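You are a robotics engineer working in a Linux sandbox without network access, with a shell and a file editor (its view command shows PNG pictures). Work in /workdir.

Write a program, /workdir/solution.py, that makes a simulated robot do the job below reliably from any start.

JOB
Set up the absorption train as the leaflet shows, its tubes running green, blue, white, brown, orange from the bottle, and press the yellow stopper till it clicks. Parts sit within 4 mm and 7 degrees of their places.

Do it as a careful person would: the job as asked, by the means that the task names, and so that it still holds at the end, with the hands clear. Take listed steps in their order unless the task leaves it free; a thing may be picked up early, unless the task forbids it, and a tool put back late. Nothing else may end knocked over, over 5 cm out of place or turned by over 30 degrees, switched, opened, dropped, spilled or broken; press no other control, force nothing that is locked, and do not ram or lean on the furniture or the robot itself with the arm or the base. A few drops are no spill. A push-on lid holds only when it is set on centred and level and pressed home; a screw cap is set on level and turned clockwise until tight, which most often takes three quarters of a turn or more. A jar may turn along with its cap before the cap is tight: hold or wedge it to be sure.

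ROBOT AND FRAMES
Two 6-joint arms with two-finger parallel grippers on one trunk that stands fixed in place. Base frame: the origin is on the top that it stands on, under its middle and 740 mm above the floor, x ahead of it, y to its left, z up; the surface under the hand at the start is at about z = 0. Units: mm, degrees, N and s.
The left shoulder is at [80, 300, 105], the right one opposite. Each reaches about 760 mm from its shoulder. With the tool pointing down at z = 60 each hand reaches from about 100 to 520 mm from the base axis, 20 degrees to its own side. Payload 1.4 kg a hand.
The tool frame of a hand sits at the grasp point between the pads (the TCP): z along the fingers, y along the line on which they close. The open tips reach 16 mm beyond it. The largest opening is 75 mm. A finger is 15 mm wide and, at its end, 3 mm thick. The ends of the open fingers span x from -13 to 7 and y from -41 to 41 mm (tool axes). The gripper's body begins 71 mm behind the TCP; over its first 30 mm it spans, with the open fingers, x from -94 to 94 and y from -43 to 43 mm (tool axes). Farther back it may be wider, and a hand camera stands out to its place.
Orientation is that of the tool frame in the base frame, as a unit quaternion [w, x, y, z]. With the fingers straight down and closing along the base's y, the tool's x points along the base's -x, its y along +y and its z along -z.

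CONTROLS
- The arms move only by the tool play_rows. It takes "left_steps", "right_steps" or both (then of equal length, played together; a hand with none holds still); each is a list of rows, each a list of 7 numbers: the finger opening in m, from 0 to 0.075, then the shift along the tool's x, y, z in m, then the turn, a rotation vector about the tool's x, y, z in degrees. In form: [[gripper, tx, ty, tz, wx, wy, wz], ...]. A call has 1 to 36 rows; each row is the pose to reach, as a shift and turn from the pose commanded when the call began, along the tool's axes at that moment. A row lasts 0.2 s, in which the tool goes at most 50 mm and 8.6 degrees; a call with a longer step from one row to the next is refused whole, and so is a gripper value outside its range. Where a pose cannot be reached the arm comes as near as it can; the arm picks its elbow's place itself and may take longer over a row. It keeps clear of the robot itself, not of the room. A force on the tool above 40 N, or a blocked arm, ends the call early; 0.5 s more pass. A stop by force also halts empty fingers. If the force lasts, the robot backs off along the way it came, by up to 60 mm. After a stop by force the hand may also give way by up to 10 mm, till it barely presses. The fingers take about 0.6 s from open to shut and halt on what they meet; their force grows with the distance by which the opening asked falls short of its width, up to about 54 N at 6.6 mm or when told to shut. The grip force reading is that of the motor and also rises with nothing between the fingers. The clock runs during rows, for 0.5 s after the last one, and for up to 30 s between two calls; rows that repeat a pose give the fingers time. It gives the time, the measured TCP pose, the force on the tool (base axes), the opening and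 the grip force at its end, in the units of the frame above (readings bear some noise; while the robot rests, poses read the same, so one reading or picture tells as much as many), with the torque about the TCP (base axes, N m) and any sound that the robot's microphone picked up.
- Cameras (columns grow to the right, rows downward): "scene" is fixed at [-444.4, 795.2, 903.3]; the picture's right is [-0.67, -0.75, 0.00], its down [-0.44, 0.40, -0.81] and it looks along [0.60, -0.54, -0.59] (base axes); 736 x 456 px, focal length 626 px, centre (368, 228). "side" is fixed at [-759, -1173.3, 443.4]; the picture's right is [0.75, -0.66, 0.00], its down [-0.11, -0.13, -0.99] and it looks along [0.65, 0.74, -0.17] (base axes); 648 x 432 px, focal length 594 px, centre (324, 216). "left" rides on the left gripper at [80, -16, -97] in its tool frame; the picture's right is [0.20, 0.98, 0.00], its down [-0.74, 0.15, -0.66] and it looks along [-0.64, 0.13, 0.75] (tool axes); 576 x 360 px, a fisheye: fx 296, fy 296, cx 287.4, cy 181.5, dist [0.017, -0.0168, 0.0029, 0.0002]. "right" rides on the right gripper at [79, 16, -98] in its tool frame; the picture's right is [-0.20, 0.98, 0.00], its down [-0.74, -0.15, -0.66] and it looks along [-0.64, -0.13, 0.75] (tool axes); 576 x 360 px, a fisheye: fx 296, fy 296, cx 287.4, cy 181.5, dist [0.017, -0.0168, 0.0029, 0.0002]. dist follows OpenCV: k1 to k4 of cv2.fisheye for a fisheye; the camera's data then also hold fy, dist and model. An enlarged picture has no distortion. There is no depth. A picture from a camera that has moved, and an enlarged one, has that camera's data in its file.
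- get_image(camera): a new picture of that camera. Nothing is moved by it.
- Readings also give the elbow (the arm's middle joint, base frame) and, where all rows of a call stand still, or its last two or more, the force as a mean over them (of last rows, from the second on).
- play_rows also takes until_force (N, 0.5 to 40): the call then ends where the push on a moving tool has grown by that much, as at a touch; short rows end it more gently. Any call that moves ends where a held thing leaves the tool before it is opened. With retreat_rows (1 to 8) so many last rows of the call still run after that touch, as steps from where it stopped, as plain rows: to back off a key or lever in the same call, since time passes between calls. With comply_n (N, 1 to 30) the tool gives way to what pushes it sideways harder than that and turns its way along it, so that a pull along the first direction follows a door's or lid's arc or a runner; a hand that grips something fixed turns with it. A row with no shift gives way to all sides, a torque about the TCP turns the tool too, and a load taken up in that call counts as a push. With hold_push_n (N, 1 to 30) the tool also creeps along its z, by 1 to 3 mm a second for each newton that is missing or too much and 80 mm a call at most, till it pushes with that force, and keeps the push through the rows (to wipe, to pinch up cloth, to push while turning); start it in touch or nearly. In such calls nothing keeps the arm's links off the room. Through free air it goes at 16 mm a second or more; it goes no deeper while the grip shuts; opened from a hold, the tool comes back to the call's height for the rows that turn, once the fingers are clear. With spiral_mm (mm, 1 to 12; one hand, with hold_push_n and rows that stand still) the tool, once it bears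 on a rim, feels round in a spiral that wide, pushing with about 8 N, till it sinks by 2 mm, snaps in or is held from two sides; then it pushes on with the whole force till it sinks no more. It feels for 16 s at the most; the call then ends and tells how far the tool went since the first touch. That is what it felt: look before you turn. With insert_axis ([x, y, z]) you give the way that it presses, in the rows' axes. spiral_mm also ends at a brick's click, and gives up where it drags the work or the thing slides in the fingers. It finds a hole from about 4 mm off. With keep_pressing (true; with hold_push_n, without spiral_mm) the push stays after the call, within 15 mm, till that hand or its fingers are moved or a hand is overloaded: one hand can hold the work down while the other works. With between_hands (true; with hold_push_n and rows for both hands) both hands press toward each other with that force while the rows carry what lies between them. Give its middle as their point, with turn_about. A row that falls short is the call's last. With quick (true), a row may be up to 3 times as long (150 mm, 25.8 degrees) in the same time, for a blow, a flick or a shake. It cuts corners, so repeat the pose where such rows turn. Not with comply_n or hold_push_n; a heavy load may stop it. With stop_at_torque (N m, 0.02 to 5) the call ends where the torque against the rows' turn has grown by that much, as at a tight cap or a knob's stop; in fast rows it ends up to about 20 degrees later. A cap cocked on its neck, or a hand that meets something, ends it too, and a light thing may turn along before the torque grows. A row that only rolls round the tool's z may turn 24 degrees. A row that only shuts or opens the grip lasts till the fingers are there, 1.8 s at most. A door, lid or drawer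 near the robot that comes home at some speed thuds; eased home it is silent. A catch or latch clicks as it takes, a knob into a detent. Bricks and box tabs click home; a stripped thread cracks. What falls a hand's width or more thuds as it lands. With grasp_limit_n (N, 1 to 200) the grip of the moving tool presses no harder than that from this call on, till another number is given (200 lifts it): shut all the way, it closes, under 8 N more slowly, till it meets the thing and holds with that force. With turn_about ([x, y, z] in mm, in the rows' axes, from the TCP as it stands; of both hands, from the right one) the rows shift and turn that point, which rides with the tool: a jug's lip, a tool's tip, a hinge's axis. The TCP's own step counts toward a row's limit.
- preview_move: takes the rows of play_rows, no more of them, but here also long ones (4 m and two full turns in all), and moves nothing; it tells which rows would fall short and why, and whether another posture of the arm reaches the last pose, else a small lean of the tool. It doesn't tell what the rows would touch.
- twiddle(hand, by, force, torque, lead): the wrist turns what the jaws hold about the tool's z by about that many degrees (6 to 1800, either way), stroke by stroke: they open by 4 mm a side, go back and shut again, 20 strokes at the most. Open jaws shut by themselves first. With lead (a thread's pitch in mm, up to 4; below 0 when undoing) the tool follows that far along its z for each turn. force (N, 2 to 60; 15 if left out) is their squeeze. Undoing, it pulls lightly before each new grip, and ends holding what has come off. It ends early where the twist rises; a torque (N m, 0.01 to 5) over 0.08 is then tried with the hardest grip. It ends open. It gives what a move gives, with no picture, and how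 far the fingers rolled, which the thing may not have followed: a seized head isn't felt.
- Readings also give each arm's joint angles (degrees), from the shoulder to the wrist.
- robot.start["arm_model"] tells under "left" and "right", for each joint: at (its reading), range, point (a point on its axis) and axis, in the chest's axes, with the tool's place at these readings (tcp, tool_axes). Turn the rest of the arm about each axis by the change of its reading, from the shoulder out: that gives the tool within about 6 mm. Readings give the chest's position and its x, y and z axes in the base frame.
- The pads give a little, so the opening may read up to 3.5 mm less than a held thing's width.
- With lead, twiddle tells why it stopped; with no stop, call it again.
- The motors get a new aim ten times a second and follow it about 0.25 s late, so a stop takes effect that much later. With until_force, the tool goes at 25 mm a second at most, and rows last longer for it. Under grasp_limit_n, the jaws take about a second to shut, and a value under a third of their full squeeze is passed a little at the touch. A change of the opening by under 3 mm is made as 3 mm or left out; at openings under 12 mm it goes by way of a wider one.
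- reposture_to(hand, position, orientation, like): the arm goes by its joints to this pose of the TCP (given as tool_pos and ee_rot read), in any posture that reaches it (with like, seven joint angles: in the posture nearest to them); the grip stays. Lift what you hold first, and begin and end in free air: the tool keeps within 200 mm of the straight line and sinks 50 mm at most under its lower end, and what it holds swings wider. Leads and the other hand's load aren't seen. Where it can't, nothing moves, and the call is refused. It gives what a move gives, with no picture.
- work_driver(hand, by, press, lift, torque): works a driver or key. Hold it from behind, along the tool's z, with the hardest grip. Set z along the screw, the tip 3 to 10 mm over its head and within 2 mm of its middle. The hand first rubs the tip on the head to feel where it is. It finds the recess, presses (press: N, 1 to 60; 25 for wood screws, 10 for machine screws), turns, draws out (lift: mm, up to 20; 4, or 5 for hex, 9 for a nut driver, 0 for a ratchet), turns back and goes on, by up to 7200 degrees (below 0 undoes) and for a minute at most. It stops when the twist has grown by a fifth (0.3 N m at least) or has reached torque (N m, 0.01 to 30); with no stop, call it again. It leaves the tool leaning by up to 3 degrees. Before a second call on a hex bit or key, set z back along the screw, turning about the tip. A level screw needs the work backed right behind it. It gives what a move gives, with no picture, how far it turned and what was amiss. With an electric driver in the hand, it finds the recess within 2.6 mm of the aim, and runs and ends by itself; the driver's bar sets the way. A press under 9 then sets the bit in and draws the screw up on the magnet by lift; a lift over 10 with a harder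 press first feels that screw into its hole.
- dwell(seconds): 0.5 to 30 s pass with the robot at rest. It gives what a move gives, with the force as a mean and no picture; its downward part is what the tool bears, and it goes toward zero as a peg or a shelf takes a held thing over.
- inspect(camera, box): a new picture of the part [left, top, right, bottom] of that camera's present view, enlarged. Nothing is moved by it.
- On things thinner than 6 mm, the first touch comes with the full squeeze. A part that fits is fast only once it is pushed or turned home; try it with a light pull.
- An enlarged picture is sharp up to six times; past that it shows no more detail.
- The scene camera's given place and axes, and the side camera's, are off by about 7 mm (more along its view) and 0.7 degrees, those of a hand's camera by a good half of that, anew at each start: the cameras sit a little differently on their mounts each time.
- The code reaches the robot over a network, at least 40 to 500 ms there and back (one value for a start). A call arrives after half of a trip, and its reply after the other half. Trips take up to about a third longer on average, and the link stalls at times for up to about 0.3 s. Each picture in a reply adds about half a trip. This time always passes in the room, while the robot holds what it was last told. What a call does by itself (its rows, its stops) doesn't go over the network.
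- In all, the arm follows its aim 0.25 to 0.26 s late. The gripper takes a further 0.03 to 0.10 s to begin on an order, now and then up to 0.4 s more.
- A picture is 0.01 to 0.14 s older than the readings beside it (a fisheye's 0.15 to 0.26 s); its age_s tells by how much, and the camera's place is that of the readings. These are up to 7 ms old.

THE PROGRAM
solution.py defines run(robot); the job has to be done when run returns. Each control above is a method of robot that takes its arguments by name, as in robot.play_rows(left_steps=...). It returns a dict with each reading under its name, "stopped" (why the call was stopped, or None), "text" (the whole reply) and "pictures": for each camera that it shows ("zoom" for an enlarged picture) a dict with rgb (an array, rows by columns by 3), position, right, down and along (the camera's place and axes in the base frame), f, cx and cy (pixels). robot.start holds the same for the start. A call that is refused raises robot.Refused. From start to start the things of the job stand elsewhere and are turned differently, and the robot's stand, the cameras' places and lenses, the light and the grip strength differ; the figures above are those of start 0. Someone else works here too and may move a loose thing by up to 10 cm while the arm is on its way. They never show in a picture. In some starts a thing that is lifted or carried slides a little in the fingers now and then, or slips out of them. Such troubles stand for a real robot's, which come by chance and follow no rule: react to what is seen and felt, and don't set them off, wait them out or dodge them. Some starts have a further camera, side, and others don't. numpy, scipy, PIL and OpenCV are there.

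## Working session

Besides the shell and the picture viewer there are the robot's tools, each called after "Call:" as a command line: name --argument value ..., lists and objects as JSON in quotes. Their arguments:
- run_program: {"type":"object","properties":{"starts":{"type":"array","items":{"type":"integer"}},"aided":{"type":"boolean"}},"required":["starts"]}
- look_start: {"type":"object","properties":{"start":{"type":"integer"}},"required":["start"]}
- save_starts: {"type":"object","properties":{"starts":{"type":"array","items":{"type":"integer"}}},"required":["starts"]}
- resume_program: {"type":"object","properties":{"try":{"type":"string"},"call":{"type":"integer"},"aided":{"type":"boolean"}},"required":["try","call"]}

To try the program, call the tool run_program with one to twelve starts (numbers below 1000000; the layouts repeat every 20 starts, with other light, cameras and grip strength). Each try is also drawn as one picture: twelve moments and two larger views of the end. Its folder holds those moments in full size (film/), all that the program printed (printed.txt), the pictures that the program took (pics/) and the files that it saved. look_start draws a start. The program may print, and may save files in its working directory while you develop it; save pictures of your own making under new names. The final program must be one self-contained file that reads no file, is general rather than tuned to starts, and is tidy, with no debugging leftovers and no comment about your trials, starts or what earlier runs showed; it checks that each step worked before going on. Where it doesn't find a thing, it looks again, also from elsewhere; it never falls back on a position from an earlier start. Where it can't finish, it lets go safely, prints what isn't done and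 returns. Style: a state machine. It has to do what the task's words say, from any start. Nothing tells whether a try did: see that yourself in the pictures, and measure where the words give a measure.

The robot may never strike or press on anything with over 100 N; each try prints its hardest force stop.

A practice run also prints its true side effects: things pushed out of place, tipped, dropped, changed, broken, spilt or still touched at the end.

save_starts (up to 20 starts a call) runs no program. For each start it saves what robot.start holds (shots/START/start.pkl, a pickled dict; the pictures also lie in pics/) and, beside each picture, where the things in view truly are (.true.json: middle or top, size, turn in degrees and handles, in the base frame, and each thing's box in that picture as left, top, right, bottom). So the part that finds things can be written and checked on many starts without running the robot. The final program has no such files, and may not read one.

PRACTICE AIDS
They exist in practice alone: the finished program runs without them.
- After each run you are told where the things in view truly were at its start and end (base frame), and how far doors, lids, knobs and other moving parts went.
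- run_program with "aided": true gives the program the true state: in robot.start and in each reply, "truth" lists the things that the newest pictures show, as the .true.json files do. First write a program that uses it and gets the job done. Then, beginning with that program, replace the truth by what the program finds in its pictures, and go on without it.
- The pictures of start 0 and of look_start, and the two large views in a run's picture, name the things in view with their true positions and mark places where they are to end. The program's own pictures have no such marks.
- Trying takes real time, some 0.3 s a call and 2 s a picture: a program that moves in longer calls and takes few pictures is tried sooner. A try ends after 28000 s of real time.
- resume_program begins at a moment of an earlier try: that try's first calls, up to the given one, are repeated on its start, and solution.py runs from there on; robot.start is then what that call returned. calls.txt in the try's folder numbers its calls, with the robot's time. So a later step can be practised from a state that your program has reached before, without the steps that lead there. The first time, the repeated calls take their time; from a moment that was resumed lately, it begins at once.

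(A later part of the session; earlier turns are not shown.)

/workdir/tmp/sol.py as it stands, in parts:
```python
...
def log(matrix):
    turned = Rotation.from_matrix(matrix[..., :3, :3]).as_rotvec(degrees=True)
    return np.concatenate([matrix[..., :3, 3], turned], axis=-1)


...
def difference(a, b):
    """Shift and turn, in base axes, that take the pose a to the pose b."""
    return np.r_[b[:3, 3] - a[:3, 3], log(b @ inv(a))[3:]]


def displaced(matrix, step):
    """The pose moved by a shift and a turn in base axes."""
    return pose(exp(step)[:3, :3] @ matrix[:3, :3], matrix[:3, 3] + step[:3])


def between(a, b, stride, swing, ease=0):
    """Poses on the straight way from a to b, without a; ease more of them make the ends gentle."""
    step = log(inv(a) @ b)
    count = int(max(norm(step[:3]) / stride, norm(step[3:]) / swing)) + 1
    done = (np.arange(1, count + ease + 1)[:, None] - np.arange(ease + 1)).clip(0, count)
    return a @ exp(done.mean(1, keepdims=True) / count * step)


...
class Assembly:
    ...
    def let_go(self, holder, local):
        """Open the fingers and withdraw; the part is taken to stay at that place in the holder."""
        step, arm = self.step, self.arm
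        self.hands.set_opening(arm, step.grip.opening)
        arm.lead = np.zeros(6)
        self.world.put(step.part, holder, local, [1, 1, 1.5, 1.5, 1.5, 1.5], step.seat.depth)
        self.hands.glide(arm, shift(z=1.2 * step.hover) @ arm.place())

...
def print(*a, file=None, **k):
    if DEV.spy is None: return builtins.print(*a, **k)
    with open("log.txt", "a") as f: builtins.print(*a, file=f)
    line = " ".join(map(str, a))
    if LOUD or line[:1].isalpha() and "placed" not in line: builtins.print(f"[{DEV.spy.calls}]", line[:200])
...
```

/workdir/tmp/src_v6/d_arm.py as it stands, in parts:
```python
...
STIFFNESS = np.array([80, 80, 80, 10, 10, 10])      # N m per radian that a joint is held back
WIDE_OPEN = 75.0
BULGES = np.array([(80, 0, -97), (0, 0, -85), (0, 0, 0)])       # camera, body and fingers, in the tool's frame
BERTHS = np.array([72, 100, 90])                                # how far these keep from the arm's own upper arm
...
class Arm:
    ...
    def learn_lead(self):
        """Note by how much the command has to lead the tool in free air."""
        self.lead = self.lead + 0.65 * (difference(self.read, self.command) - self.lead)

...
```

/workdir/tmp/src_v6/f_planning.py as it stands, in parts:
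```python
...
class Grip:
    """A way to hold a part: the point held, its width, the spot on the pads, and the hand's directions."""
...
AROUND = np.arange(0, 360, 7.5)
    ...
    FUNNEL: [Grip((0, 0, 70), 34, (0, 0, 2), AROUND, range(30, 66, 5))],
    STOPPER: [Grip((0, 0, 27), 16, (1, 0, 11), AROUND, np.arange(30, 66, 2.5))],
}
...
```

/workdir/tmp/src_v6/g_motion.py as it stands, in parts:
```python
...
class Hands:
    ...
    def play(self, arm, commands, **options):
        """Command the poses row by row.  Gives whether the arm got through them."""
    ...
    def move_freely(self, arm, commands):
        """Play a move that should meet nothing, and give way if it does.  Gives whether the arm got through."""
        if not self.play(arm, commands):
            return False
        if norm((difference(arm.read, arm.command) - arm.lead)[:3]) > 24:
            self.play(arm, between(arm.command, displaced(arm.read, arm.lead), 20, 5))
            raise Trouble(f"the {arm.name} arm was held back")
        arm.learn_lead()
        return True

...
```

```bash
cd /workdir && cat src/c_vision.py && cat dev/tail.py dev/build.py dev/load.py dev/exp.py
```

```text
# ------------------------------------------------------------------- vision

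class Shot:
    """A picture with its camera, and the fitting of edge models to it."""

    def __init__(self, picture):
        self.rgb, self.focal = picture["rgb"], picture["f"]
        self.middle = np.array([picture["cx"], picture["cy"]]) - 0.5
        self.bend = picture["dist"] if picture.get("model") == "fisheye" else None
        self.place = pose(np.c_[picture["right"], picture["down"], picture["along"]], picture["position"])
        self.size = np.array(self.rgb.shape[1::-1])
        image = np.float32(self.rgb)
        self.image = image / (cv2.GaussianBlur(image.mean(2), (0, 0), 10)[..., None] + 30)
        self.sharp = cv2.GaussianBlur(self.image, (0, 0), 0.9)
        grain = np.median(norm(self.sharp[:, 1:] - self.sharp[:, :-1], axis=2))
        self.faint = max(0.008, 1.3 * grain)
        self.slopes = {}

    def pixels(self, points):
        if self.bend is None:
            return points[..., :2] / np.maximum(points[..., 2:], 1) * self.focal + self.middle
        aside = np.hypot(points[..., :1], points[..., 1:2]) + 1e-6
        off_axis = np.minimum(np.arctan2(aside, points[..., 2:]), 1.5)
        square = off_axis * off_axis
        k1, k2, k3, k4 = map(float, self.bend)
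        bent = off_axis * (1 + square * (k1 + square * (k2 + square * (k3 + square * k4))))
        return points[..., :2] * (bent * self.focal / aside) + self.middle

    def inside(self, pixels, margin=3):
        x, y = pixels[..., 0], pixels[..., 1]
        return (x > margin) & (y > margin) & (x < self.size[0] - 1 - margin) & (y < self.size[1] - 1 - margin)

    def project(self, view, edges):
        """Pixels of the edge points and their inward normals, for one view or many."""
        points = apply(view, edges[:, :3])
        pixels = self.pixels(points)
        along = unit(self.pixels(points + 0.3 * rotate(view, edges[:, 3:6])) - pixels)
        return pixels, along[..., ::-1] * (1, -1)

    @staticmethod
    def response(change, cues):
        """How much a change of colour looks like the expected edge."""
        signed = np.einsum("...c,...c->...", change, cues)
        return np.where(cues.any(-1), signed, np.sqrt(np.einsum("...c,...c->...", change, change)))

    def score(self, views, edges, blur):
        """For each view, how well the edges lie on the picture's at this blur (0 to 1)."""
        if blur not in self.slopes:
            soft = cv2.GaussianBlur(self.image, (0, 0), blur)
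            self.slopes[blur] = np.stack(np.gradient(soft, axis=(1, 0)), axis=2) * np.float32(blur ** 0.8)
        cues, scores = np.float32(edges[:, 6:]), []
        for part in np.array_split(views, len(views) * len(edges) // 100000 + 1):
            pixels, normals = self.project(part, edges)
            seen = self.inside(pixels)
            x, y = np.moveaxis(np.int32(pixels * seen[..., None] + 0.5), -1, 0)
            slope, normals = self.slopes[blur][y, x], np.float32(normals)
            across = slope[..., 0, :] * normals[..., :1] + slope[..., 1, :] * normals[..., 1:]
            along = slope[..., 0, :] * normals[..., 1:] - slope[..., 1, :] * normals[..., :1]
            clear = np.maximum(self.response(across, cues) - 1.5 * np.abs(self.response(along, cues)), 0)
            scores.append((seen * clear / (clear + 2.5 * self.faint)).mean(1))
        return np.concatenate(scores)

    def edges_near(self, pixels, normals, cues, reach):
        """Offsets along each normal to the few strongest edges, and how clear these are (0 to 1)."""
        offsets = np.arange(-reach - 1, reach + 1.01, 0.5)
        grid = np.float32(pixels[:, None] + offsets[:, None] * normals[:, None])
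        aside = np.float32(normals[:, None, ::-1] * (1, -1))
        profile = np.mean([cv2.remap(self.sharp, grid + np.float32(k) * aside, None, cv2.INTER_LINEAR,
                                     borderMode=cv2.BORDER_REPLICATE) for k in (-2, -1, 0, 1, 2)], axis=0)
        slope = self.response(profile[:, 2:] - profile[:, :-2], cues[:, None])
        before, here, after = slope[:, :-2], slope[:, 1:-1], slope[:, 2:]
        peaks = np.where((here >= before) & (here > after), np.maximum(here, 0), 0)
        fine = np.clip(0.25 * (before - after) / np.minimum(before - 2 * here + after, -1e-9), -0.25, 0.25)
        best = np.arange(len(pixels))[:, None], np.argsort(-peaks)[:, :2 + int(reach / 6)]
        clearness = np.clip(peaks[best] / self.faint - 0.7, 0, 1) * self.inside(pixels)[:, None]
        return (offsets[2:-2] + fine)[best], clearness

    def sensitivity(self, views, step, edges):
        """How far each edge point moves along its normal with each part of the step."""
        pixels, normals = self.project(views(step), edges)
        moved = self.pixels(apply(views(step + 0.01 * np.eye(len(step))), edges[:, :3]))
        return pixels, normals, ((moved - pixels) * normals).sum(-1).T / 0.01

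    def search(self, views, doubt, edges):
        """The likeliest few steps within the covariance doubt; views turns steps into the model's views."""
        edges = edges[::len(edges) // 110 + 1]
        _, _, slopes = self.sensitivity(views, np.zeros(len(doubt)), edges)
        grip = slopes.T @ slopes / len(edges)
        spreads = np.sqrt(np.abs(np.linalg.eigvals(grip @ doubt)))
        blurs = [blur for blur in (6.0, 3.0) if spreads.max() > 2.2 * blur] + [1.5]
        count = int(np.clip(60 * np.prod(1 + spreads / blurs[0]), 500, 50000))
        steps = 1.2 * RANDOM.normal(size=(count, len(doubt))) @ np.linalg.cholesky(doubt).T
        weight = inv(doubt)

        def merit(tried, blur):
            return self.score(views(tried), edges, blur) - 0.002 * ((tried @ weight) * tried).sum(1)

        keep = 60 if count > 10000 else 14
        steps = steps[np.argsort(-merit(steps, blurs[0]))[:keep]]
        for blur in blurs:
            for stride in (0.8, 0.5, 0.3):
                spread = np.linalg.cholesky(inv(weight + grip / blur ** 2)) * stride
                tried = steps[:, None] + RANDOM.normal(size=(len(steps), 30, len(doubt))) @ spread.T
                tried[:, 0] = steps
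                merits = merit(np.vstack(tried), blur).reshape(len(steps), -1)
                steps = tried[np.arange(len(steps)), merits.argmax(1)]
            steps = steps[np.argsort(-merits.max(1))[:max(8, len(steps) // 2)]]
        distinct = []
        for step in steps:
            if all((step - other) @ grip @ (step - other) > 4 for other in distinct):
                distinct.append(step)
        return distinct[:3]

    def agree(self, views, weight, step, edges, reach, starts):
        """The best of several robust fits, begun round the step, to the edges within reach (px)."""
        pixels, normals, slopes = self.sensitivity(views, step, edges)
        offsets, clearness = self.edges_near(pixels, normals, edges[:, 6:], reach)
        spread = np.linalg.cholesky(inv(weight + slopes.T @ slopes / len(edges) / (0.17 * reach) ** 2))
        changes = RANDOM.normal(size=(starts, len(step))) @ spread.T * (np.arange(starts) > 0)[:, None]
        for width in np.geomspace(0.3 * reach, 0.7, 8):
            misses = offsets - (changes @ slopes.T)[..., None]
            trusts = clearness / (1 + (misses / width) ** 2) ** 2
            trusts *= 2 * (trusts == trusts.max(-1, keepdims=True))
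            information = slopes.T * trusts.sum(-1)[:, None] @ slopes + weight
            pulls = (trusts * offsets).sum(-1) @ slopes - weight @ step
            changes = np.linalg.solve(information, pulls[..., None])[..., 0]
        steps, found = step + changes, (clearness * np.exp(-misses ** 2)).max(-1)
        best = np.argmax(found.sum(1) - 0.5 * ((steps @ weight) * steps).sum(1))
        return steps[best], inv(information[best]), found[best].mean(), found[best].sum()

    def polish(self, views, doubt, step, edges_at):
        """Fit closely.  Gives the step, its covariance, and the share and number of edge points found."""
        for reach, starts in ((self.focal ** 0.7 / 9, 40), (4, 8), (2.5, 1)):
            edges = edges_at(views(step))
            if len(edges) < 12:
                return step, doubt, 0.0, 0
            step, *quality = self.agree(views, inv(doubt), step, edges, reach, starts)
        return step, *quality

    def colours(self, points):
        """The colours at those of the points (camera axes) that are in the picture."""
        pixels = self.pixels(points)
        x, y = np.int32(pixels[self.inside(pixels)] + 0.5).T
        return self.rgb[y, x]


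# ---- development hooks
import pickle, time, os, io, traceback
np.set_printoptions(precision=1, suppress=True, linewidth=200)
SHARED = {n: v for n, v in list(globals().items()) if isinstance(v, Shape)}
SHARED.update({f"grip{n}{i}": g for n, s in list(SHARED.items()) for i, g in enumerate(GRIPS.get(s, []))})
class _P(pickle.Pickler):
    def persistent_id(s, o):
        if isinstance(o, Spy): return "robot"
        if isinstance(o, (Shape, Grip)):
            for n, v in SHARED.items():
                if v is o: return n
        if isinstance(o, State): return "state:" + o.name
        if isinstance(o, type) and globals().get(o.__name__) is o: return "class:" + o.__name__
    def reducer_override(s, o):
        if isinstance(o, Shot): return (Shot, (o.picture,))
        return NotImplemented
class _U(pickle.Unpickler):
    robot = None
    def persistent_load(s, n):
        if n == "robot": return s.robot
        if n.startswith("state:"): return State[n[6:]]
        if n.startswith("class:"): return globals()[n[6:]]
        return SHARED[n]
def dump(o, name):
    with open(name, "wb") as f: _P(f).dump(o)
def undump(name, robot=None):
    u = _U(open(name, "rb")); u.robot = robot; return u.load()
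class Spy:
    def __init__(s, robot): s.robot, s.start, s.Refused, s.calls, s.truth, s.time = robot, robot.start, robot.Refused, 0, {}, 0
    def __getattr__(s, n):
        f = getattr(s.robot, n)
        def call(**k):
            s.calls += 1
            r = f(**k); s.last = r; s.time = r.get("time", s.time)
            if r.get("truth"): s.truth = r["truth"]
            return r
        return call
DEV = type("D", (), dict(n=0, fits=[], moves=[], shot=None, spy=None, verbose=1, a=None))
_shot = Shot.__init__
def shot_init(s, p): _shot(s, p); s.picture = p
Shot.__init__ = shot_init
def draw(world, arm, shot, fits):
    im = shot.rgb.copy()
    for t, share, anywhere in fits:
        v = world.view(arm, t); E = world.edges(shot, t, v, world.screens(arm, t) if t in world.things else [], anywhere)
        if len(E) == 0: continue
        u, n = shot.project(v, E); d, c = shot.edges_near(u, n, E[:, 6:], 2)
        for p, ok in zip(u, (c * np.exp(-d * d)).max(1)):
            cv2.circle(im, (int(p[0] * 16), int(p[1] * 16)), 10, (0, 255, 255) if ok > 0.4 else (255, 0, 255) if share else (255, 0, 0), -1, cv2.LINE_AA, 4)
    return np.ascontiguousarray(im[::-1, ::-1])
_pic = Hands.picture
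def picture(s, arm, focus=None):
    shot = _pic(s, arm, focus); DEV.n = DEV.spy.calls; DEV.fits = []
    dump((DEV.a, arm, shot), f"look{DEV.n:03d}.pkl"); return shot
Hands.picture = picture
_loc = World.locate
def locate(s, arm, shot, thing, anywhere=False, **k):
    before = s.view(arm, thing); t = time.time(); r = _loc(s, arm, shot, thing, anywhere, **k)
    if DEV.spy is None: return r
    DEV.fits.append((thing, r, anywhere)); d = log(inv(before) @ s.view(arm, thing))
    print(f"    [{DEV.n}] {arm.name[0]} {thing.name} {r:.2f} d={d}" + (f" {time.time()-t:.0f}s" if time.time() - t > 1 else ""))
    im = draw(s, arm, shot, DEV.fits)
    cv2.putText(im, f"{DEV.n} " + " ".join(f"{t.name[:6]}:{r:.2f}" for t, r, _ in DEV.fits), (3, 14), 0, 0.45, (255, 255, 0), 1, cv2.LINE_AA)
    cv2.imwrite(f"o{DEV.n:03d}.jpg", im[..., ::-1], [1, 92]); return r
World.locate = locate
_play = Hands.play
def play(s, arm, commands, **k):
    goal = commands[-1]; start = arm.read; r = _play(s, arm, commands, **k); last = DEV.spy.last; arm.force = np.array(last[arm.name + "_ft_force"])
    DEV.moves.append((DEV.spy.calls, arm.name, goal, arm.read, arm.force, r))
    extra = {a: b for a, b in last.items() if not any(w in a for w in ("left", "right", "chest", "pictures", "text", "time", "truth", "so far")) and b}
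    if extra: builtins.print(f"[{DEV.spy.calls}]", DEV.a.state.name, str(extra)[:150])
    if DEV.verbose or not r or extra:
        print(f"  ({DEV.spy.calls}) {arm.name[0]} n={len(commands)} at {arm.place()[:3, 3]} lag {difference(goal, arm.read)} F {arm.force} w {arm.width} g {last[arm.name + '_gripper_force']}", k or "", "" if r else "SHORT " + str([a for a in last if "reach" in a]), extra or "")
    return r
Hands.play = play
def wrap(name):
    f = getattr(Assembly, name)
    def g(s):
        if DEV.spy is None: return f(s)
        dump((s, DEV.spy.calls), f"state{DEV.spy.calls:03d}.pkl")
        print(f"== {name} {s.step.part.name if s.steps else ''} call {DEV.spy.calls} t={DEV.spy.time}")
        if STOP_AT and s.steps and STOP_AT(s, name): return State.DONE
        r = f(s)
        if name == "approach" and s.step.grip is not None:
            z = (s.step.part.place() @ s.step.grasp)[:3, 2]; print(f"   grasp az {heading(z):.0f} tilt {angle(z, np.array([0, 0, -1])):.0f} point {s.step.grip.point}")
        return r
    setattr(Assembly, name, g)
for st in State:
    if st is not State.DONE: wrap(st.name.lower())
RESUME, STOP_AT, AFTER = None, None, None
import builtins
def print(*a, file=None, **k):
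    if DEV.spy is None: return builtins.print(*a, **k)
    with open("log.txt", "a") as f: builtins.print(*a, file=f)
    line = " ".join(map(str, a))
    if LOUD or line[:1].isalpha() and "placed" not in line: builtins.print(f"[{DEV.spy.calls}]", line[:200])
LOUD = False
def trace(*a): print(' ', *[round(float(x), 1) if isinstance(x, float) else x for x in a])
def run(robot):
    DEV.spy = spy = Spy(robot)
    try:
        if RESUME:
            a, spy.calls = undump(RESUME, spy)
        else:
            a = Assembly(spy)
        DEV.a = a
        if "experiment" in globals(): experiment(a)
        else: a.run()
        if AFTER: AFTER(a)
    except Exception: builtins.print(traceback.format_exc()[-700:])
    pickle.dump(DEV.moves, open("moves.pkl", "wb"))
    print("real", time.process_time())
def _after(name, f):
    g0 = getattr(Assembly, name)
    def g(s, *a, **k):
        r = g0(s, *a, **k)
        if DEV.spy is not None: f(s, r)
        return r
    setattr(Assembly, name, g)
for _n in ("tip_in", "peck_in", "lower_in", "insert"): _after(_n, lambda s, r, n=_n: trace(n, r, s.height()))
_after("check", lambda s, r: trace(f"{s.step.part.name} placed", difference(s.step.target(), s.step.part.place()).round(1)))
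import sys,glob
def source(): return ''.join(open(f).read() for f in sorted(glob.glob('/workdir/src/*.py')))
if __name__=='__main__':
    s=source()
    for extra in sys.argv[1:]: s+='\n\n'+(open(f'/workdir/dev/{extra}.py').read() if extra.isidentifier() else extra+'\n')
    open('/workdir/solution.py','w').write(s)
import sys,types,pickle,json,time,glob,os
sys.path.insert(0,'/workdir/dev')
from build import source
open('/workdir/tmp/sol.py','w').write(source()+'\n\n'+open('/workdir/dev/tail.py').read())
sys.path.insert(0,'/workdir/tmp')
import sol
from sol import *
from PIL import Image
np.set_printoptions(precision=2,suppress=True,linewidth=200)
def overlay(world,arm,shot,things,scale=1,anywhere=False):
    im=cv2.resize(shot.rgb,None,fx=scale,fy=scale,interpolation=cv2.INTER_CUBIC)
    for t in things:
        v=world.view(arm,t); E=world.edges(shot,t,v,world.screens(arm,t) if t in world.things else [],anywhere)
        if len(E)==0: continue
        u,n=shot.project(v,E); d,c=shot.edges_near(u,n,E[:,6:],2)
        for p,ok in zip(u,(c*np.exp(-d*d)).max(1)):
            p=(p+.5)*scale-.5; cv2.circle(im,(int(p[0]*16),int(p[1]*16)),10,(0,255,255) if ok>0.4 else (255,0,255),-1,cv2.LINE_AA,4)
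    return np.ascontiguousarray(im[::-1,::-1])
def sheet(ims,cols,out='/workdir/tmp/a.png'):
    w=max(i.shape[1] for i in ims); h=max(i.shape[0] for i in ims)
    W=np.zeros((h*((len(ims)+cols-1)//cols),w*cols,3),np.uint8)
    for k,i in enumerate(ims): W[(k//cols)*h:(k//cols)*h+i.shape[0],(k%cols)*w:(k%cols)*w+i.shape[1]]=i
    Image.fromarray(W).save(out)

def rundir(r): r=str(r); return glob.glob('/workdir/runs/%03d_start%s'%(int(r.split('.')[0]),r.split('.')[1] if '.' in r else '*'))[0]
def getlook(run,n): return sol.undump(f'{rundir(run)}/look{n:03d}.pkl')
def getstate(run,n): return sol.undump(f'{rundir(run)}/state{n:03d}.pkl')[0]
def named(a,name): return [t for t in a.world.things if t.name.startswith(name)]
def fitshape(cases,make,p,steps,rounds=3,doubt=np.diag([2,2,2,1.5,1.5,1.5])**2):
    """cases: (world,arm,shot,thing); coordinate descent on shape parameters"""
    views=[w.view(a,t) for w,a,sh,t in cases]; scr=[w.screens(a,t) for w,a,sh,t in cases]
    def merit(p,keep=False):
        S=make(**p); tot=[]
        for k,(w,a,sh,t) in enumerate(cases):
            t.shape=S; at=lambda v:w.edges(sh,t,v,scr[k])
            st,_,share,n=sh.polish(lambda s:views[k]@exp(s),doubt,np.zeros(6),at); tot.append(share)
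            if keep: views[k]=views[k]@exp(st)
        return np.mean(tot)
    best=merit(p,True); steps=dict(steps)
    for r in range(rounds):
        for k,s in steps.items():
            c=[(merit({**p,k:p[k]+s*m}),m) for m in(-3,-2,-1,1,2,3)]
            v,m=max(c)
            if v>best: p[k]=round(p[k]+s*m,2); best=merit(p,True)
        steps={k:s*.6 for k,s in steps.items()}; print(round(best,3),p)
    S=make(**p); ims=[]
    for k,(w,a,sh,t) in enumerate(cases):
        t.shape=S; t.local=t.local@inv(w.view(a,t))@views[k]; ims.append(overlay(w,a,sh,[t]))
    return ims
def experiment(a):
    def insert(a):
        a.hands.glide(a.arm, a.over_seat(a.step.seat.depth + 12))
        raise Trouble("emulated failure")
    Assembly.insert = insert
    a.run()
```

```bash
cd /workdir && cat dev/dry.py dev/replay.py dev/events.py dev/shares.py tmp/clear.py tmp/r51.py tmp/r44.py dev/m.py dev/p.py; ls tries 2>/dev/null | tail -30; ls
```

```text
import sys; sys.path.insert(0,'/workdir/dev')
from load import *
from lay import layouts
LAY=layouts()
class FakeRobot:
    Refused=Exception
    def __init__(s,i): s.start=pickle.load(open(f'/workdir/shots/{i}/start.pkl','rb'))
def make(i):
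    """an Assembly whose survey is taken from the truth, without moving"""
    a=Assembly(Spy(FakeRobot(i))); L=LAY[i]
    P=lambda v,z=0: shift(v[0],v[1],z)@turn(z=v[2])
    def seek(arm,t,*_):
        if t.shape is RACK: t.local=P(L['absorption rack'])
        if t.shape is TRAY: t.local=P(L['bridge tray'])
        if t.shape is STAND: t.local=P(L['orange'])
    a.seek=seek; a.view_of=lambda *k: None; a.world.locate=lambda *k: True; a.park=lambda arm: None; a.hands.play=lambda *k,**kw: True
    def nt(tubes):
        for n,t in zip(['white','green','orange','brown','blue'][::-1],tubes): t.name=n+' tube'
        return [named(a,c)[0] for c in ORDER]
    a.name_tubes=nt
    import io,contextlib
    with contextlib.redirect_stdout(io.StringIO()): sol.dump=lambda *k:None; a.survey()
    return a
def desc(part,g,seat):
    if g is None: return 'NONE'
    z=(part.place()@g.tool)[:3,2]; z2=(seat@g.flip@g.tool)[:3,2]
    return f"{g.arm.name[0]}{heading(z):4.0f}>{heading(z2):3.0f} t{angle(z,np.array([0,0,-1])):2.0f} c{g.cost:2.0f}"
if __name__=='__main__':
  for i in map(int,sys.argv[1:]) if len(sys.argv)>1 else range(20):
    a=make(i); out=[]
    for st in a.steps:
        if True:
            g=choose_grasp(a.world,st.part,st.lift,st.seat,a.arm,st.pressing); a.arm=g.arm if g else a.arm
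            out.append(st.part.name[:1]+":"+desc(st.part,g,st.seat.place())) if g is None or g.cost>8 or st.part.shape in (FUNNEL,STOPPER,BOTTLE) else None
        a.world.put(st.part,st.seat.holder,st.seat.local,np.ones(6))
    print(f'{i:2d}',' | '.join(out),flush=True)
exec(open('/workdir/dev/load.py').read())
def picture(run,n):
    f=glob.glob(f'{rundir(run)}/pics/{n:03d}_*.png')[0]; d=json.load(open(f[:-3]+'json')); d['rgb']=np.array(Image.open(f).convert('RGB')); return Shot(d)
def goto(a,arm,shot):
    arm.read=shot.place@inv(arm.lens); arm.angles=arm.chain.solve(arm.read[None])[0][0]; a.world.arm_moved(arm)
import sys,re,glob,numpy as np
for r in sys.argv[1:]:
  for d in sorted(glob.glob(f'/workdir/runs/{int(r):03d}_*')):
    state=part=''; out=[]
    for l in open(d+'/log.txt'):
        m=re.match(r'== (\w+) (.*) call',l)
        if m: state,part=m.groups()
        m=re.match(r'\s+\[(\d+)\] [lr] (.*) ([\d.]+) d=\[(.*)\]',l)
        if m and m[2]==part and state in('lift','carry','insert'):
            v=np.array(m[4].split(),float)
            if np.abs(v).max()>4.5 or float(m[3])<0.55: out.append(f'{m[1]} {state} {part} {m[3]} {v}')
        if 'left the tool' in l: out.append(state+' '+part+' '+l[:90].strip())
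    print(d[-12:],*out,sep='\n    ')
import sys,re,glob,numpy as np,collections
S=collections.defaultdict(list)
for r in sys.argv[1:]:
  for d in sorted(glob.glob(f'/workdir/runs/{int(r):03d}_*')):
    state=part=''
    for l in open(d+'/log.txt'):
        m=re.match(r'== (\w+) (.*) call',l)
        if m: state,part=m.groups()
        m=re.match(r'\s+\[(\d+)\] [lr] (.*) ([\d.]+) d=\[(.*)\]',l)
        if m and m[2]==part: S[part.split()[-1] if 'guard' not in part else 'guard',state].append(float(m[3]))
for k in sorted(S): v=np.sort(S[k]); print(k,len(v),'med',np.median(v).round(2),'low',v[:5])
exec(open('/workdir/dev/load.py').read())
import re
leads=[]
for run in sorted(glob.glob('/workdir/runs/044_*')+glob.glob('/workdir/runs/037_*')+glob.glob('/workdir/runs/046_*')):
    out=[]; txt=open(run+'/log.txt').read()
    for m in re.finditer(r'== insert (.*) call (\d+)',txt):
        a,_=undump(f'{run}/state{int(m[2]):03d}.pkl'); s=a.step
        c=Space(a.world).clearance(a.arm.place()[None],apply(s.part.local,s.part.shape.skin))[0]
        out.append(f'{m[1][0]}{c:.0f}')
    for f in glob.glob(run+'/state*.pkl')[::2]: leads.append(undump(f)[0].arm.lead)
    print(run[-11:],' '.join(out))
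L=np.array(leads); print(np.percentile(L,[0,0.5,5,50,95,99.5,100],axis=0))
exec(open('/workdir/dev/replay.py').read())
a=getstate('46.51',150); W=a.world; arm=a.left; st=a.step; part=st.part; ims=[]
def see(n,things):
    sh=picture('45.51',n); goto(a,arm,sh); r=[W.locate(arm,sh,t) for t in things]
    print(n,np.array(r),'in hand',log(inv(H0)@part.local) if part.parent is arm else '', 'to seat',difference(st.target(),part.place()))
    im=overlay(W,arm,sh,things,1 if sh.bend is None else 2); ims.append(im[:576,:576] if sh.bend is None else im[144:720,300:876]); return sh
see(182,part.lineage()[::-1]); sh=see(185,[part]); arm.width=37; a.hands.sight_fingers(arm,sh)
H0=inv(arm.place())@part.place(); W.put(part,arm,H0,[1.2,1.2,1.2,2,2,2],113); arm.width=19.4
see(190,[part])
for n in (194,197,203,207,213,216):
    if n in(203,213): W.loosen(part,[1.5,1.5,1.5,2,2,2],113)
    W.loosen(part,[.3,.3,.3,.5,.5,.5],113); see(n,[a.rack,part])
sheet([ims[k] for k in (2,3,4,6,7,8)],3)
exec(open('/workdir/dev/replay.py').read())
ims=[]
for rep in range(4):
    a=getstate('46.44',84); W=a.world; arm=a.left; st=a.step; part=st.part
    def see(n,things):
        sh=picture('45.44',n); goto(a,arm,sh); t0=time.process_time(); r=[W.locate(arm,sh,t) for t in things]
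        if n>100 and (rep==0 or n>106):
            print(n,np.array(r),'in hand',log(inv(H0)@part.local), 'to seat',difference(st.target(),part.place()),'%.1fs'%(time.process_time()-t0))
            if n==109 and rep<3: ims.append(overlay(W,arm,sh,things,2)[144:720,300:876])
        return sh
    see(93,part.lineage()[::-1]); sh=see(96,[part]); arm.width=37; a.hands.sight_fingers(arm,sh)
    H0=inv(arm.place())@part.place(); W.put(part,arm,H0,[1.2,1.2,1.2,2,2,2],113); arm.width=19.4
    see(102,[part])
    for n in (106,109):
        W.loosen(part,[.3,.3,.3,.5,.5,.5],113); see(n,[a.rack,part])
sheet(ims,3)
import sys,glob,cv2,numpy as np
# usage: m.py run cols scale n n n ...   (overlays; p123 = raw picture; f3 = film)
R=lambda r:glob.glob('/workdir/runs/%03d_start%s'%(int(r.split('.')[0]),r.split('.')[1] if '.' in r else '*'))[0]; run=R(sys.argv[1]); cols=int(sys.argv[2]); sc=float(sys.argv[3]); ims=[]
for n in sys.argv[4:]:
    if ':' in n: run=R(n.split(':')[0]); n=n.split(':')[1]
    if n[0]=='f': im=cv2.imread(sorted(glob.glob(run+'/film/*.*g'))[int(n[1:])])
    else: im=cv2.imread(f'{run}/o{int(n):03d}.jpg')
    ims.append(cv2.resize(im,None,fx=sc,fy=sc,interpolation=cv2.INTER_AREA if sc<1 else cv2.INTER_CUBIC))
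w=max(i.shape[1] for i in ims); rows=[]
for k in range(0,len(ims),cols):
    r=ims[k:k+cols]; W=np.zeros((max(i.shape[0] for i in r),w*cols,3),np.uint8)
    for j,i in enumerate(r): W[:i.shape[0],j*w:j*w+i.shape[1]]=i
    rows.append(W)
cv2.imwrite('/workdir/tmp/a.png',np.vstack(rows))
import sys,glob,cv2,numpy as np
# usage: p.py RUN cols height names...  (raw pictures by number prefix; f3 = film)
R=lambda r:glob.glob('/workdir/runs/%03d_start%s'%(int(r.split('.')[0]),r.split('.')[1]))[0]; run=R(sys.argv[1]); cols=int(sys.argv[2]); H=int(sys.argv[3]); ims=[]
for n in sys.argv[4:]:
    if ':' in n: run=R(n.split(':')[0]); n=n.split(':')[1]
    if n[0]=='f': im=cv2.imread(sorted(glob.glob(run+'/film/*.*g'))[int(n[1:])])
    else: im=cv2.imread(glob.glob(f'{run}/pics/{int(n):03d}_*.png')[0])[::-1,::-1]
    im=cv2.resize(im,None,fx=H/im.shape[0],fy=H/im.shape[0],interpolation=cv2.INTER_AREA); cv2.putText(im,n,(3,14),0,0.5,(0,255,255),1,cv2.LINE_AA); ims.append(im)
rows=[np.hstack(ims[k:k+cols]) for k in range(0,len(ims),cols)]; w=max(r.shape[1] for r in rows)
cv2.imwrite('/workdir/tmp/a.png',np.vstack([np.pad(r,((0,0),(0,w-r.shape[1]),(0,0))) for r in rows]))
dev
pics
runs
shots
solution.py
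src
start0
tmp
```

```bash
cd /workdir && python3 - <<'E'
import re
def sub(f,a,b,n=1):
    s=open(f).read(); assert s.count(a)>=1,(f,a); assert n!=1 or s.count(a)==1,(f,a,s.count(a)); open(f,'w').write(s.replace(a,b))
# lead
sub('src/d_arm.py','''        self.lead = self.lead + 0.65 * (difference(self.read, self.command) - self.lead)''',
'''        self.lead = np.clip(0.35 * self.lead + 0.65 * difference(self.read, self.command), -MOST_LEAD, MOST_LEAD)''')
sub('src/d_arm.py','''WIDE_OPEN = 75.0
''','''MOST_LEAD = np.array([8, 8, 12, 2.5, 2.5, 2.5])     # by which the tool trails its command in free air
WIDE_OPEN = 75.0
''')
sub('src/g_motion.py','''            self.play(arm, between(arm.command, displaced(arm.read, arm.lead), 20, 5))
            raise''','''            arm.lead = np.zeros(6)
            self.play(arm, between(arm.command, arm.read, 20, 5))
            raise''')
# stopper grip
sub('src/f_planning.py','Grip((0, 0, 27), 16, (1, 0, 11), AROUND','Grip((0, 0, 25), 16, (3, 0, 9), AROUND')
E
grep -h -A6 "== \(carry\|insert\|check\|approach\) stopper" runs/044_*/log.txt runs/037_*/log.txt runs/046_*/log.txt | grep -E "funnel [0-9]" | awk '{print $4}' | sort -n | tr '\n' ' '; echo; cat tmp/cand.py | head -40; cat tmp/r48.py
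```

```text
0.60 0.60 0.62 0.64 0.65 0.66 0.67 0.67 0.67 0.67 0.69 0.69 0.70 0.70 0.71 0.71 0.71 0.71 0.71 0.71 0.72 0.72 0.72 0.72 0.73 0.73 0.73 0.74 0.74 0.74 0.74 0.75 0.75 0.75 0.76 0.76 0.76 0.76 0.76 0.77 0.77 0.77 0.77 0.77 0.77 0.77 0.77 0.77 0.77 0.78 0.78 0.78 0.78 0.78 0.78 0.78 0.78 0.78 0.78 0.78 0.79 0.79 0.79 0.79 0.79 0.79 0.79 0.79 0.79 0.80 0.80 0.80 0.80 0.80 0.80 0.80 0.81 0.81 0.81 0.81 0.81 0.81 0.81 0.81 0.82 0.82 0.82 0.82 0.83 0.83 0.83 0.83 0.83 0.83 0.84 0.84 0.84 0.84 0.85 0.85 0.85 0.85 0.85 0.85 0.86 0.86 0.86 0.86 0.86 0.86 0.86 0.87 0.88 0.95 
import sys; sys.path.insert(0,'/workdir/dev')
exec(open('/workdir/dev/load.py').read())
a,_=undump(sys.argv[1])
step=a.step; part=step.part; world=a.world; seat=step.seat; lift=step.lift
space=Space(world,part); rows=[]
for arm,grip in itertools.product(world.arms,GRIPS[part.shape]):
    stations=np.vstack([raised(part.place(),(0,HOVER,lift)),raised(seat.place(),(0,HOVER,seat.depth+ENTRY))])
    tools=stations@grip.tools[:,None]
    outward=(tools[:,:,:2,2]*unit(tools[:,:,:2,3]-arm.chain.foot[:2])).sum(-1)
    near=np.flatnonzero(outward.min(1)>-0.3)
    reads,rooms=arm.readings_for(tools[near].reshape(-1,4,4)); rooms=rooms.reshape(len(near),-1).min(1)
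    for i,room in zip(near,rooms):
        if room>0:
            c=space.clearance(tools[i],arm.hull(grip.opening)).min()
            if c>1:
                h=hidden_share(arm,world,tools[i][-1],seat.rims()); z=tools[i][0][:3,2]
                cost=grip.costs[i]+np.interp(room,(0,3,9),(9,3,0))+2*(arm is not a.arm)+np.interp(c,(2,4,11),(14,5.6,0))+10*h
                rows.append((cost,arm.name,heading(z),angle(z,-UP),room,c,h))
for r in sorted(rows)[:14]: print("%.1f %s az %.0f tilt %.0f room %.1f clear %.1f hidden %.2f"%r)
exec(open('/workdir/dev/replay.py').read())
a=getstate('46.48',466); W=a.world; arm=a.left; st=a.step; part=st.part; ims=[]; fun=part.parent
def see(n,things):
    sh=picture('45.48',n); goto(a,arm,sh); r=[W.locate(arm,sh,t) for t in things]
    z=arm.place()[:3,2]
    print(n,np.array(r),'az %.0f tilt %.0f'%(heading(z),angle(z,-UP)),'grip point in tool',apply(inv(arm.place())@part.place(),np.array([[0,0,27.]])), 'tilt funnel',log(fun.local)[3:],'stopper',log(part.local)[3:])
    ims.append(overlay(W,arm,sh,things)); return sh
arm.width=32.4
W.loosen(part,[1,1,1.5,1.5,1.5,1.5],12); W.loosen(fun,[1,1,1.5,1.5,1.5,1.5],12)
see(608,[fun,part]); sh=see(611,[part]); print(a.hands.sight_fingers(arm,sh)); ims[-1]=overlay(W,arm,sh,[part,fun,arm.fingers])
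print(apply(inv(arm.place())@part.place(),np.array([[0,0,27.]])))
w,arm2,sh2=getlook('46.48',469); w=w.world; p=[t for t in w.things if t.name=='stopper'][0]; w.locate(arm2,sh2,p); arm2.fingers.shape=Fingers(arm2.width); ims.append(overlay(w,arm2,sh2,[p,arm2.fingers]))
sheet(ims,3)
```

```bash
cd /workdir && python3 - <<'E'
import re,glob,collections,numpy as np
S=collections.defaultdict(list)
for d in sorted(glob.glob('runs/044_*')+glob.glob('runs/037_*')+glob.glob('runs/046_*')):
    state=part=''
    for l in open(d+'/log.txt'):
        m=re.match(r'== (\w+) (.*) call',l)
        if m: state,part=m.groups()
        m=re.match(r'\s+\[(\d+)\] [lr] (.*) ([\d.]+) d=\[(.*)\]',l)
        if m and part in('stopper','funnel','guard tube') and state in ('carry','insert','check'): S[part,state,m[2]].append(float(m[3]))
for k in sorted(S): v=np.sort(S[k]); print(k,len(v),'med',np.median(v).round(2),'zero',(v==0).sum(),'low',v[v>0][:5])
E
```

```text
('funnel', 'carry', 'bottle') 27 med 0.82 zero 4 low [0.69 0.7  0.72 0.73 0.74]
('funnel', 'carry', 'funnel') 27 med 0.61 zero 0 low [0.54 0.55 0.56 0.58 0.59]
('funnel', 'carry', 'rack') 27 med 0.0 zero 18 low [0.63 0.71 0.72 0.76 0.77]
('funnel', 'check', 'bottle') 22 med 0.0 zero 12 low [0.73 0.77 0.78 0.79 0.82]
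('funnel', 'check', 'funnel') 22 med 0.72 zero 0 low [0.51 0.65 0.65 0.66 0.66]
('funnel', 'check', 'rack') 22 med 0.0 zero 19 low [0.61 0.91 0.94]
('funnel', 'insert', 'bottle') 45 med 0.79 zero 0 low [0.59 0.69 0.69 0.7  0.71]
('funnel', 'insert', 'funnel') 45 med 0.63 zero 0 low [0.56 0.56 0.56 0.56 0.57]
('funnel', 'insert', 'rack') 45 med 0.0 zero 24 low [0.55 0.63 0.64 0.66 0.66]
('guard tube', 'carry', 'guard tube') 22 med 0.69 zero 0 low [0.61 0.63 0.65 0.66 0.66]
('guard tube', 'carry', 'orange tube') 22 med 0.86 zero 0 low [0.63 0.74 0.78 0.79 0.82]
('guard tube', 'carry', 'rack') 22 med 0.89 zero 0 low [0.83 0.84 0.84 0.86 0.86]
('guard tube', 'check', 'guard tube') 22 med 0.65 zero 0 low [0.55 0.55 0.59 0.62 0.63]
('guard tube', 'check', 'orange tube') 22 med 0.77 zero 0 low [0.54 0.69 0.7  0.71 0.73]
('guard tube', 'check', 'rack') 22 med 0.92 zero 5 low [0.86 0.87 0.88 0.89 0.9 ]
('guard tube', 'insert', 'guard tube') 44 med 0.7 zero 0 low [0.62 0.62 0.62 0.62 0.63]
('guard tube', 'insert', 'orange tube') 44 med 0.79 zero 0 low [0.56 0.58 0.6  0.62 0.63]
('guard tube', 'insert', 'rack') 44 med 0.88 zero 0 low [0.73 0.77 0.78 0.8  0.81]
('stopper', 'carry', 'bottle') 24 med 0.0 zero 24 low []
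('stopper', 'carry', 'funnel') 24 med 0.82 zero 0 low [0.67 0.7  0.73 0.77 0.78]
('stopper', 'carry', 'rack') 24 med 0.0 zero 24 low []
('stopper', 'carry', 'stopper') 24 med 0.83 zero 0 low [0.71 0.74 0.77 0.78 0.79]
('stopper', 'check', 'bottle') 44 med 0.0 zero 44 low []
('stopper', 'check', 'funnel') 44 med 0.77 zero 0 low [0.6  0.6  0.62 0.64 0.67]
('stopper', 'check', 'rack') 44 med 0.0 zero 44 low []
('stopper', 'check', 'stopper') 44 med 0.9 zero 0 low [0.85 0.87 0.87 0.87 0.87]
('stopper', 'insert', 'bottle') 48 med 0.0 zero 48 low []
('stopper', 'insert', 'funnel') 48 med 0.78 zero 2 low [0.5  0.66 0.67 0.68 0.69]
('stopper', 'insert', 'rack') 48 med 0.0 zero 48 low []
('stopper', 'insert', 'stopper') 48 med 0.83 zero 0 low [0.72 0.72 0.74 0.74 0.75]
```

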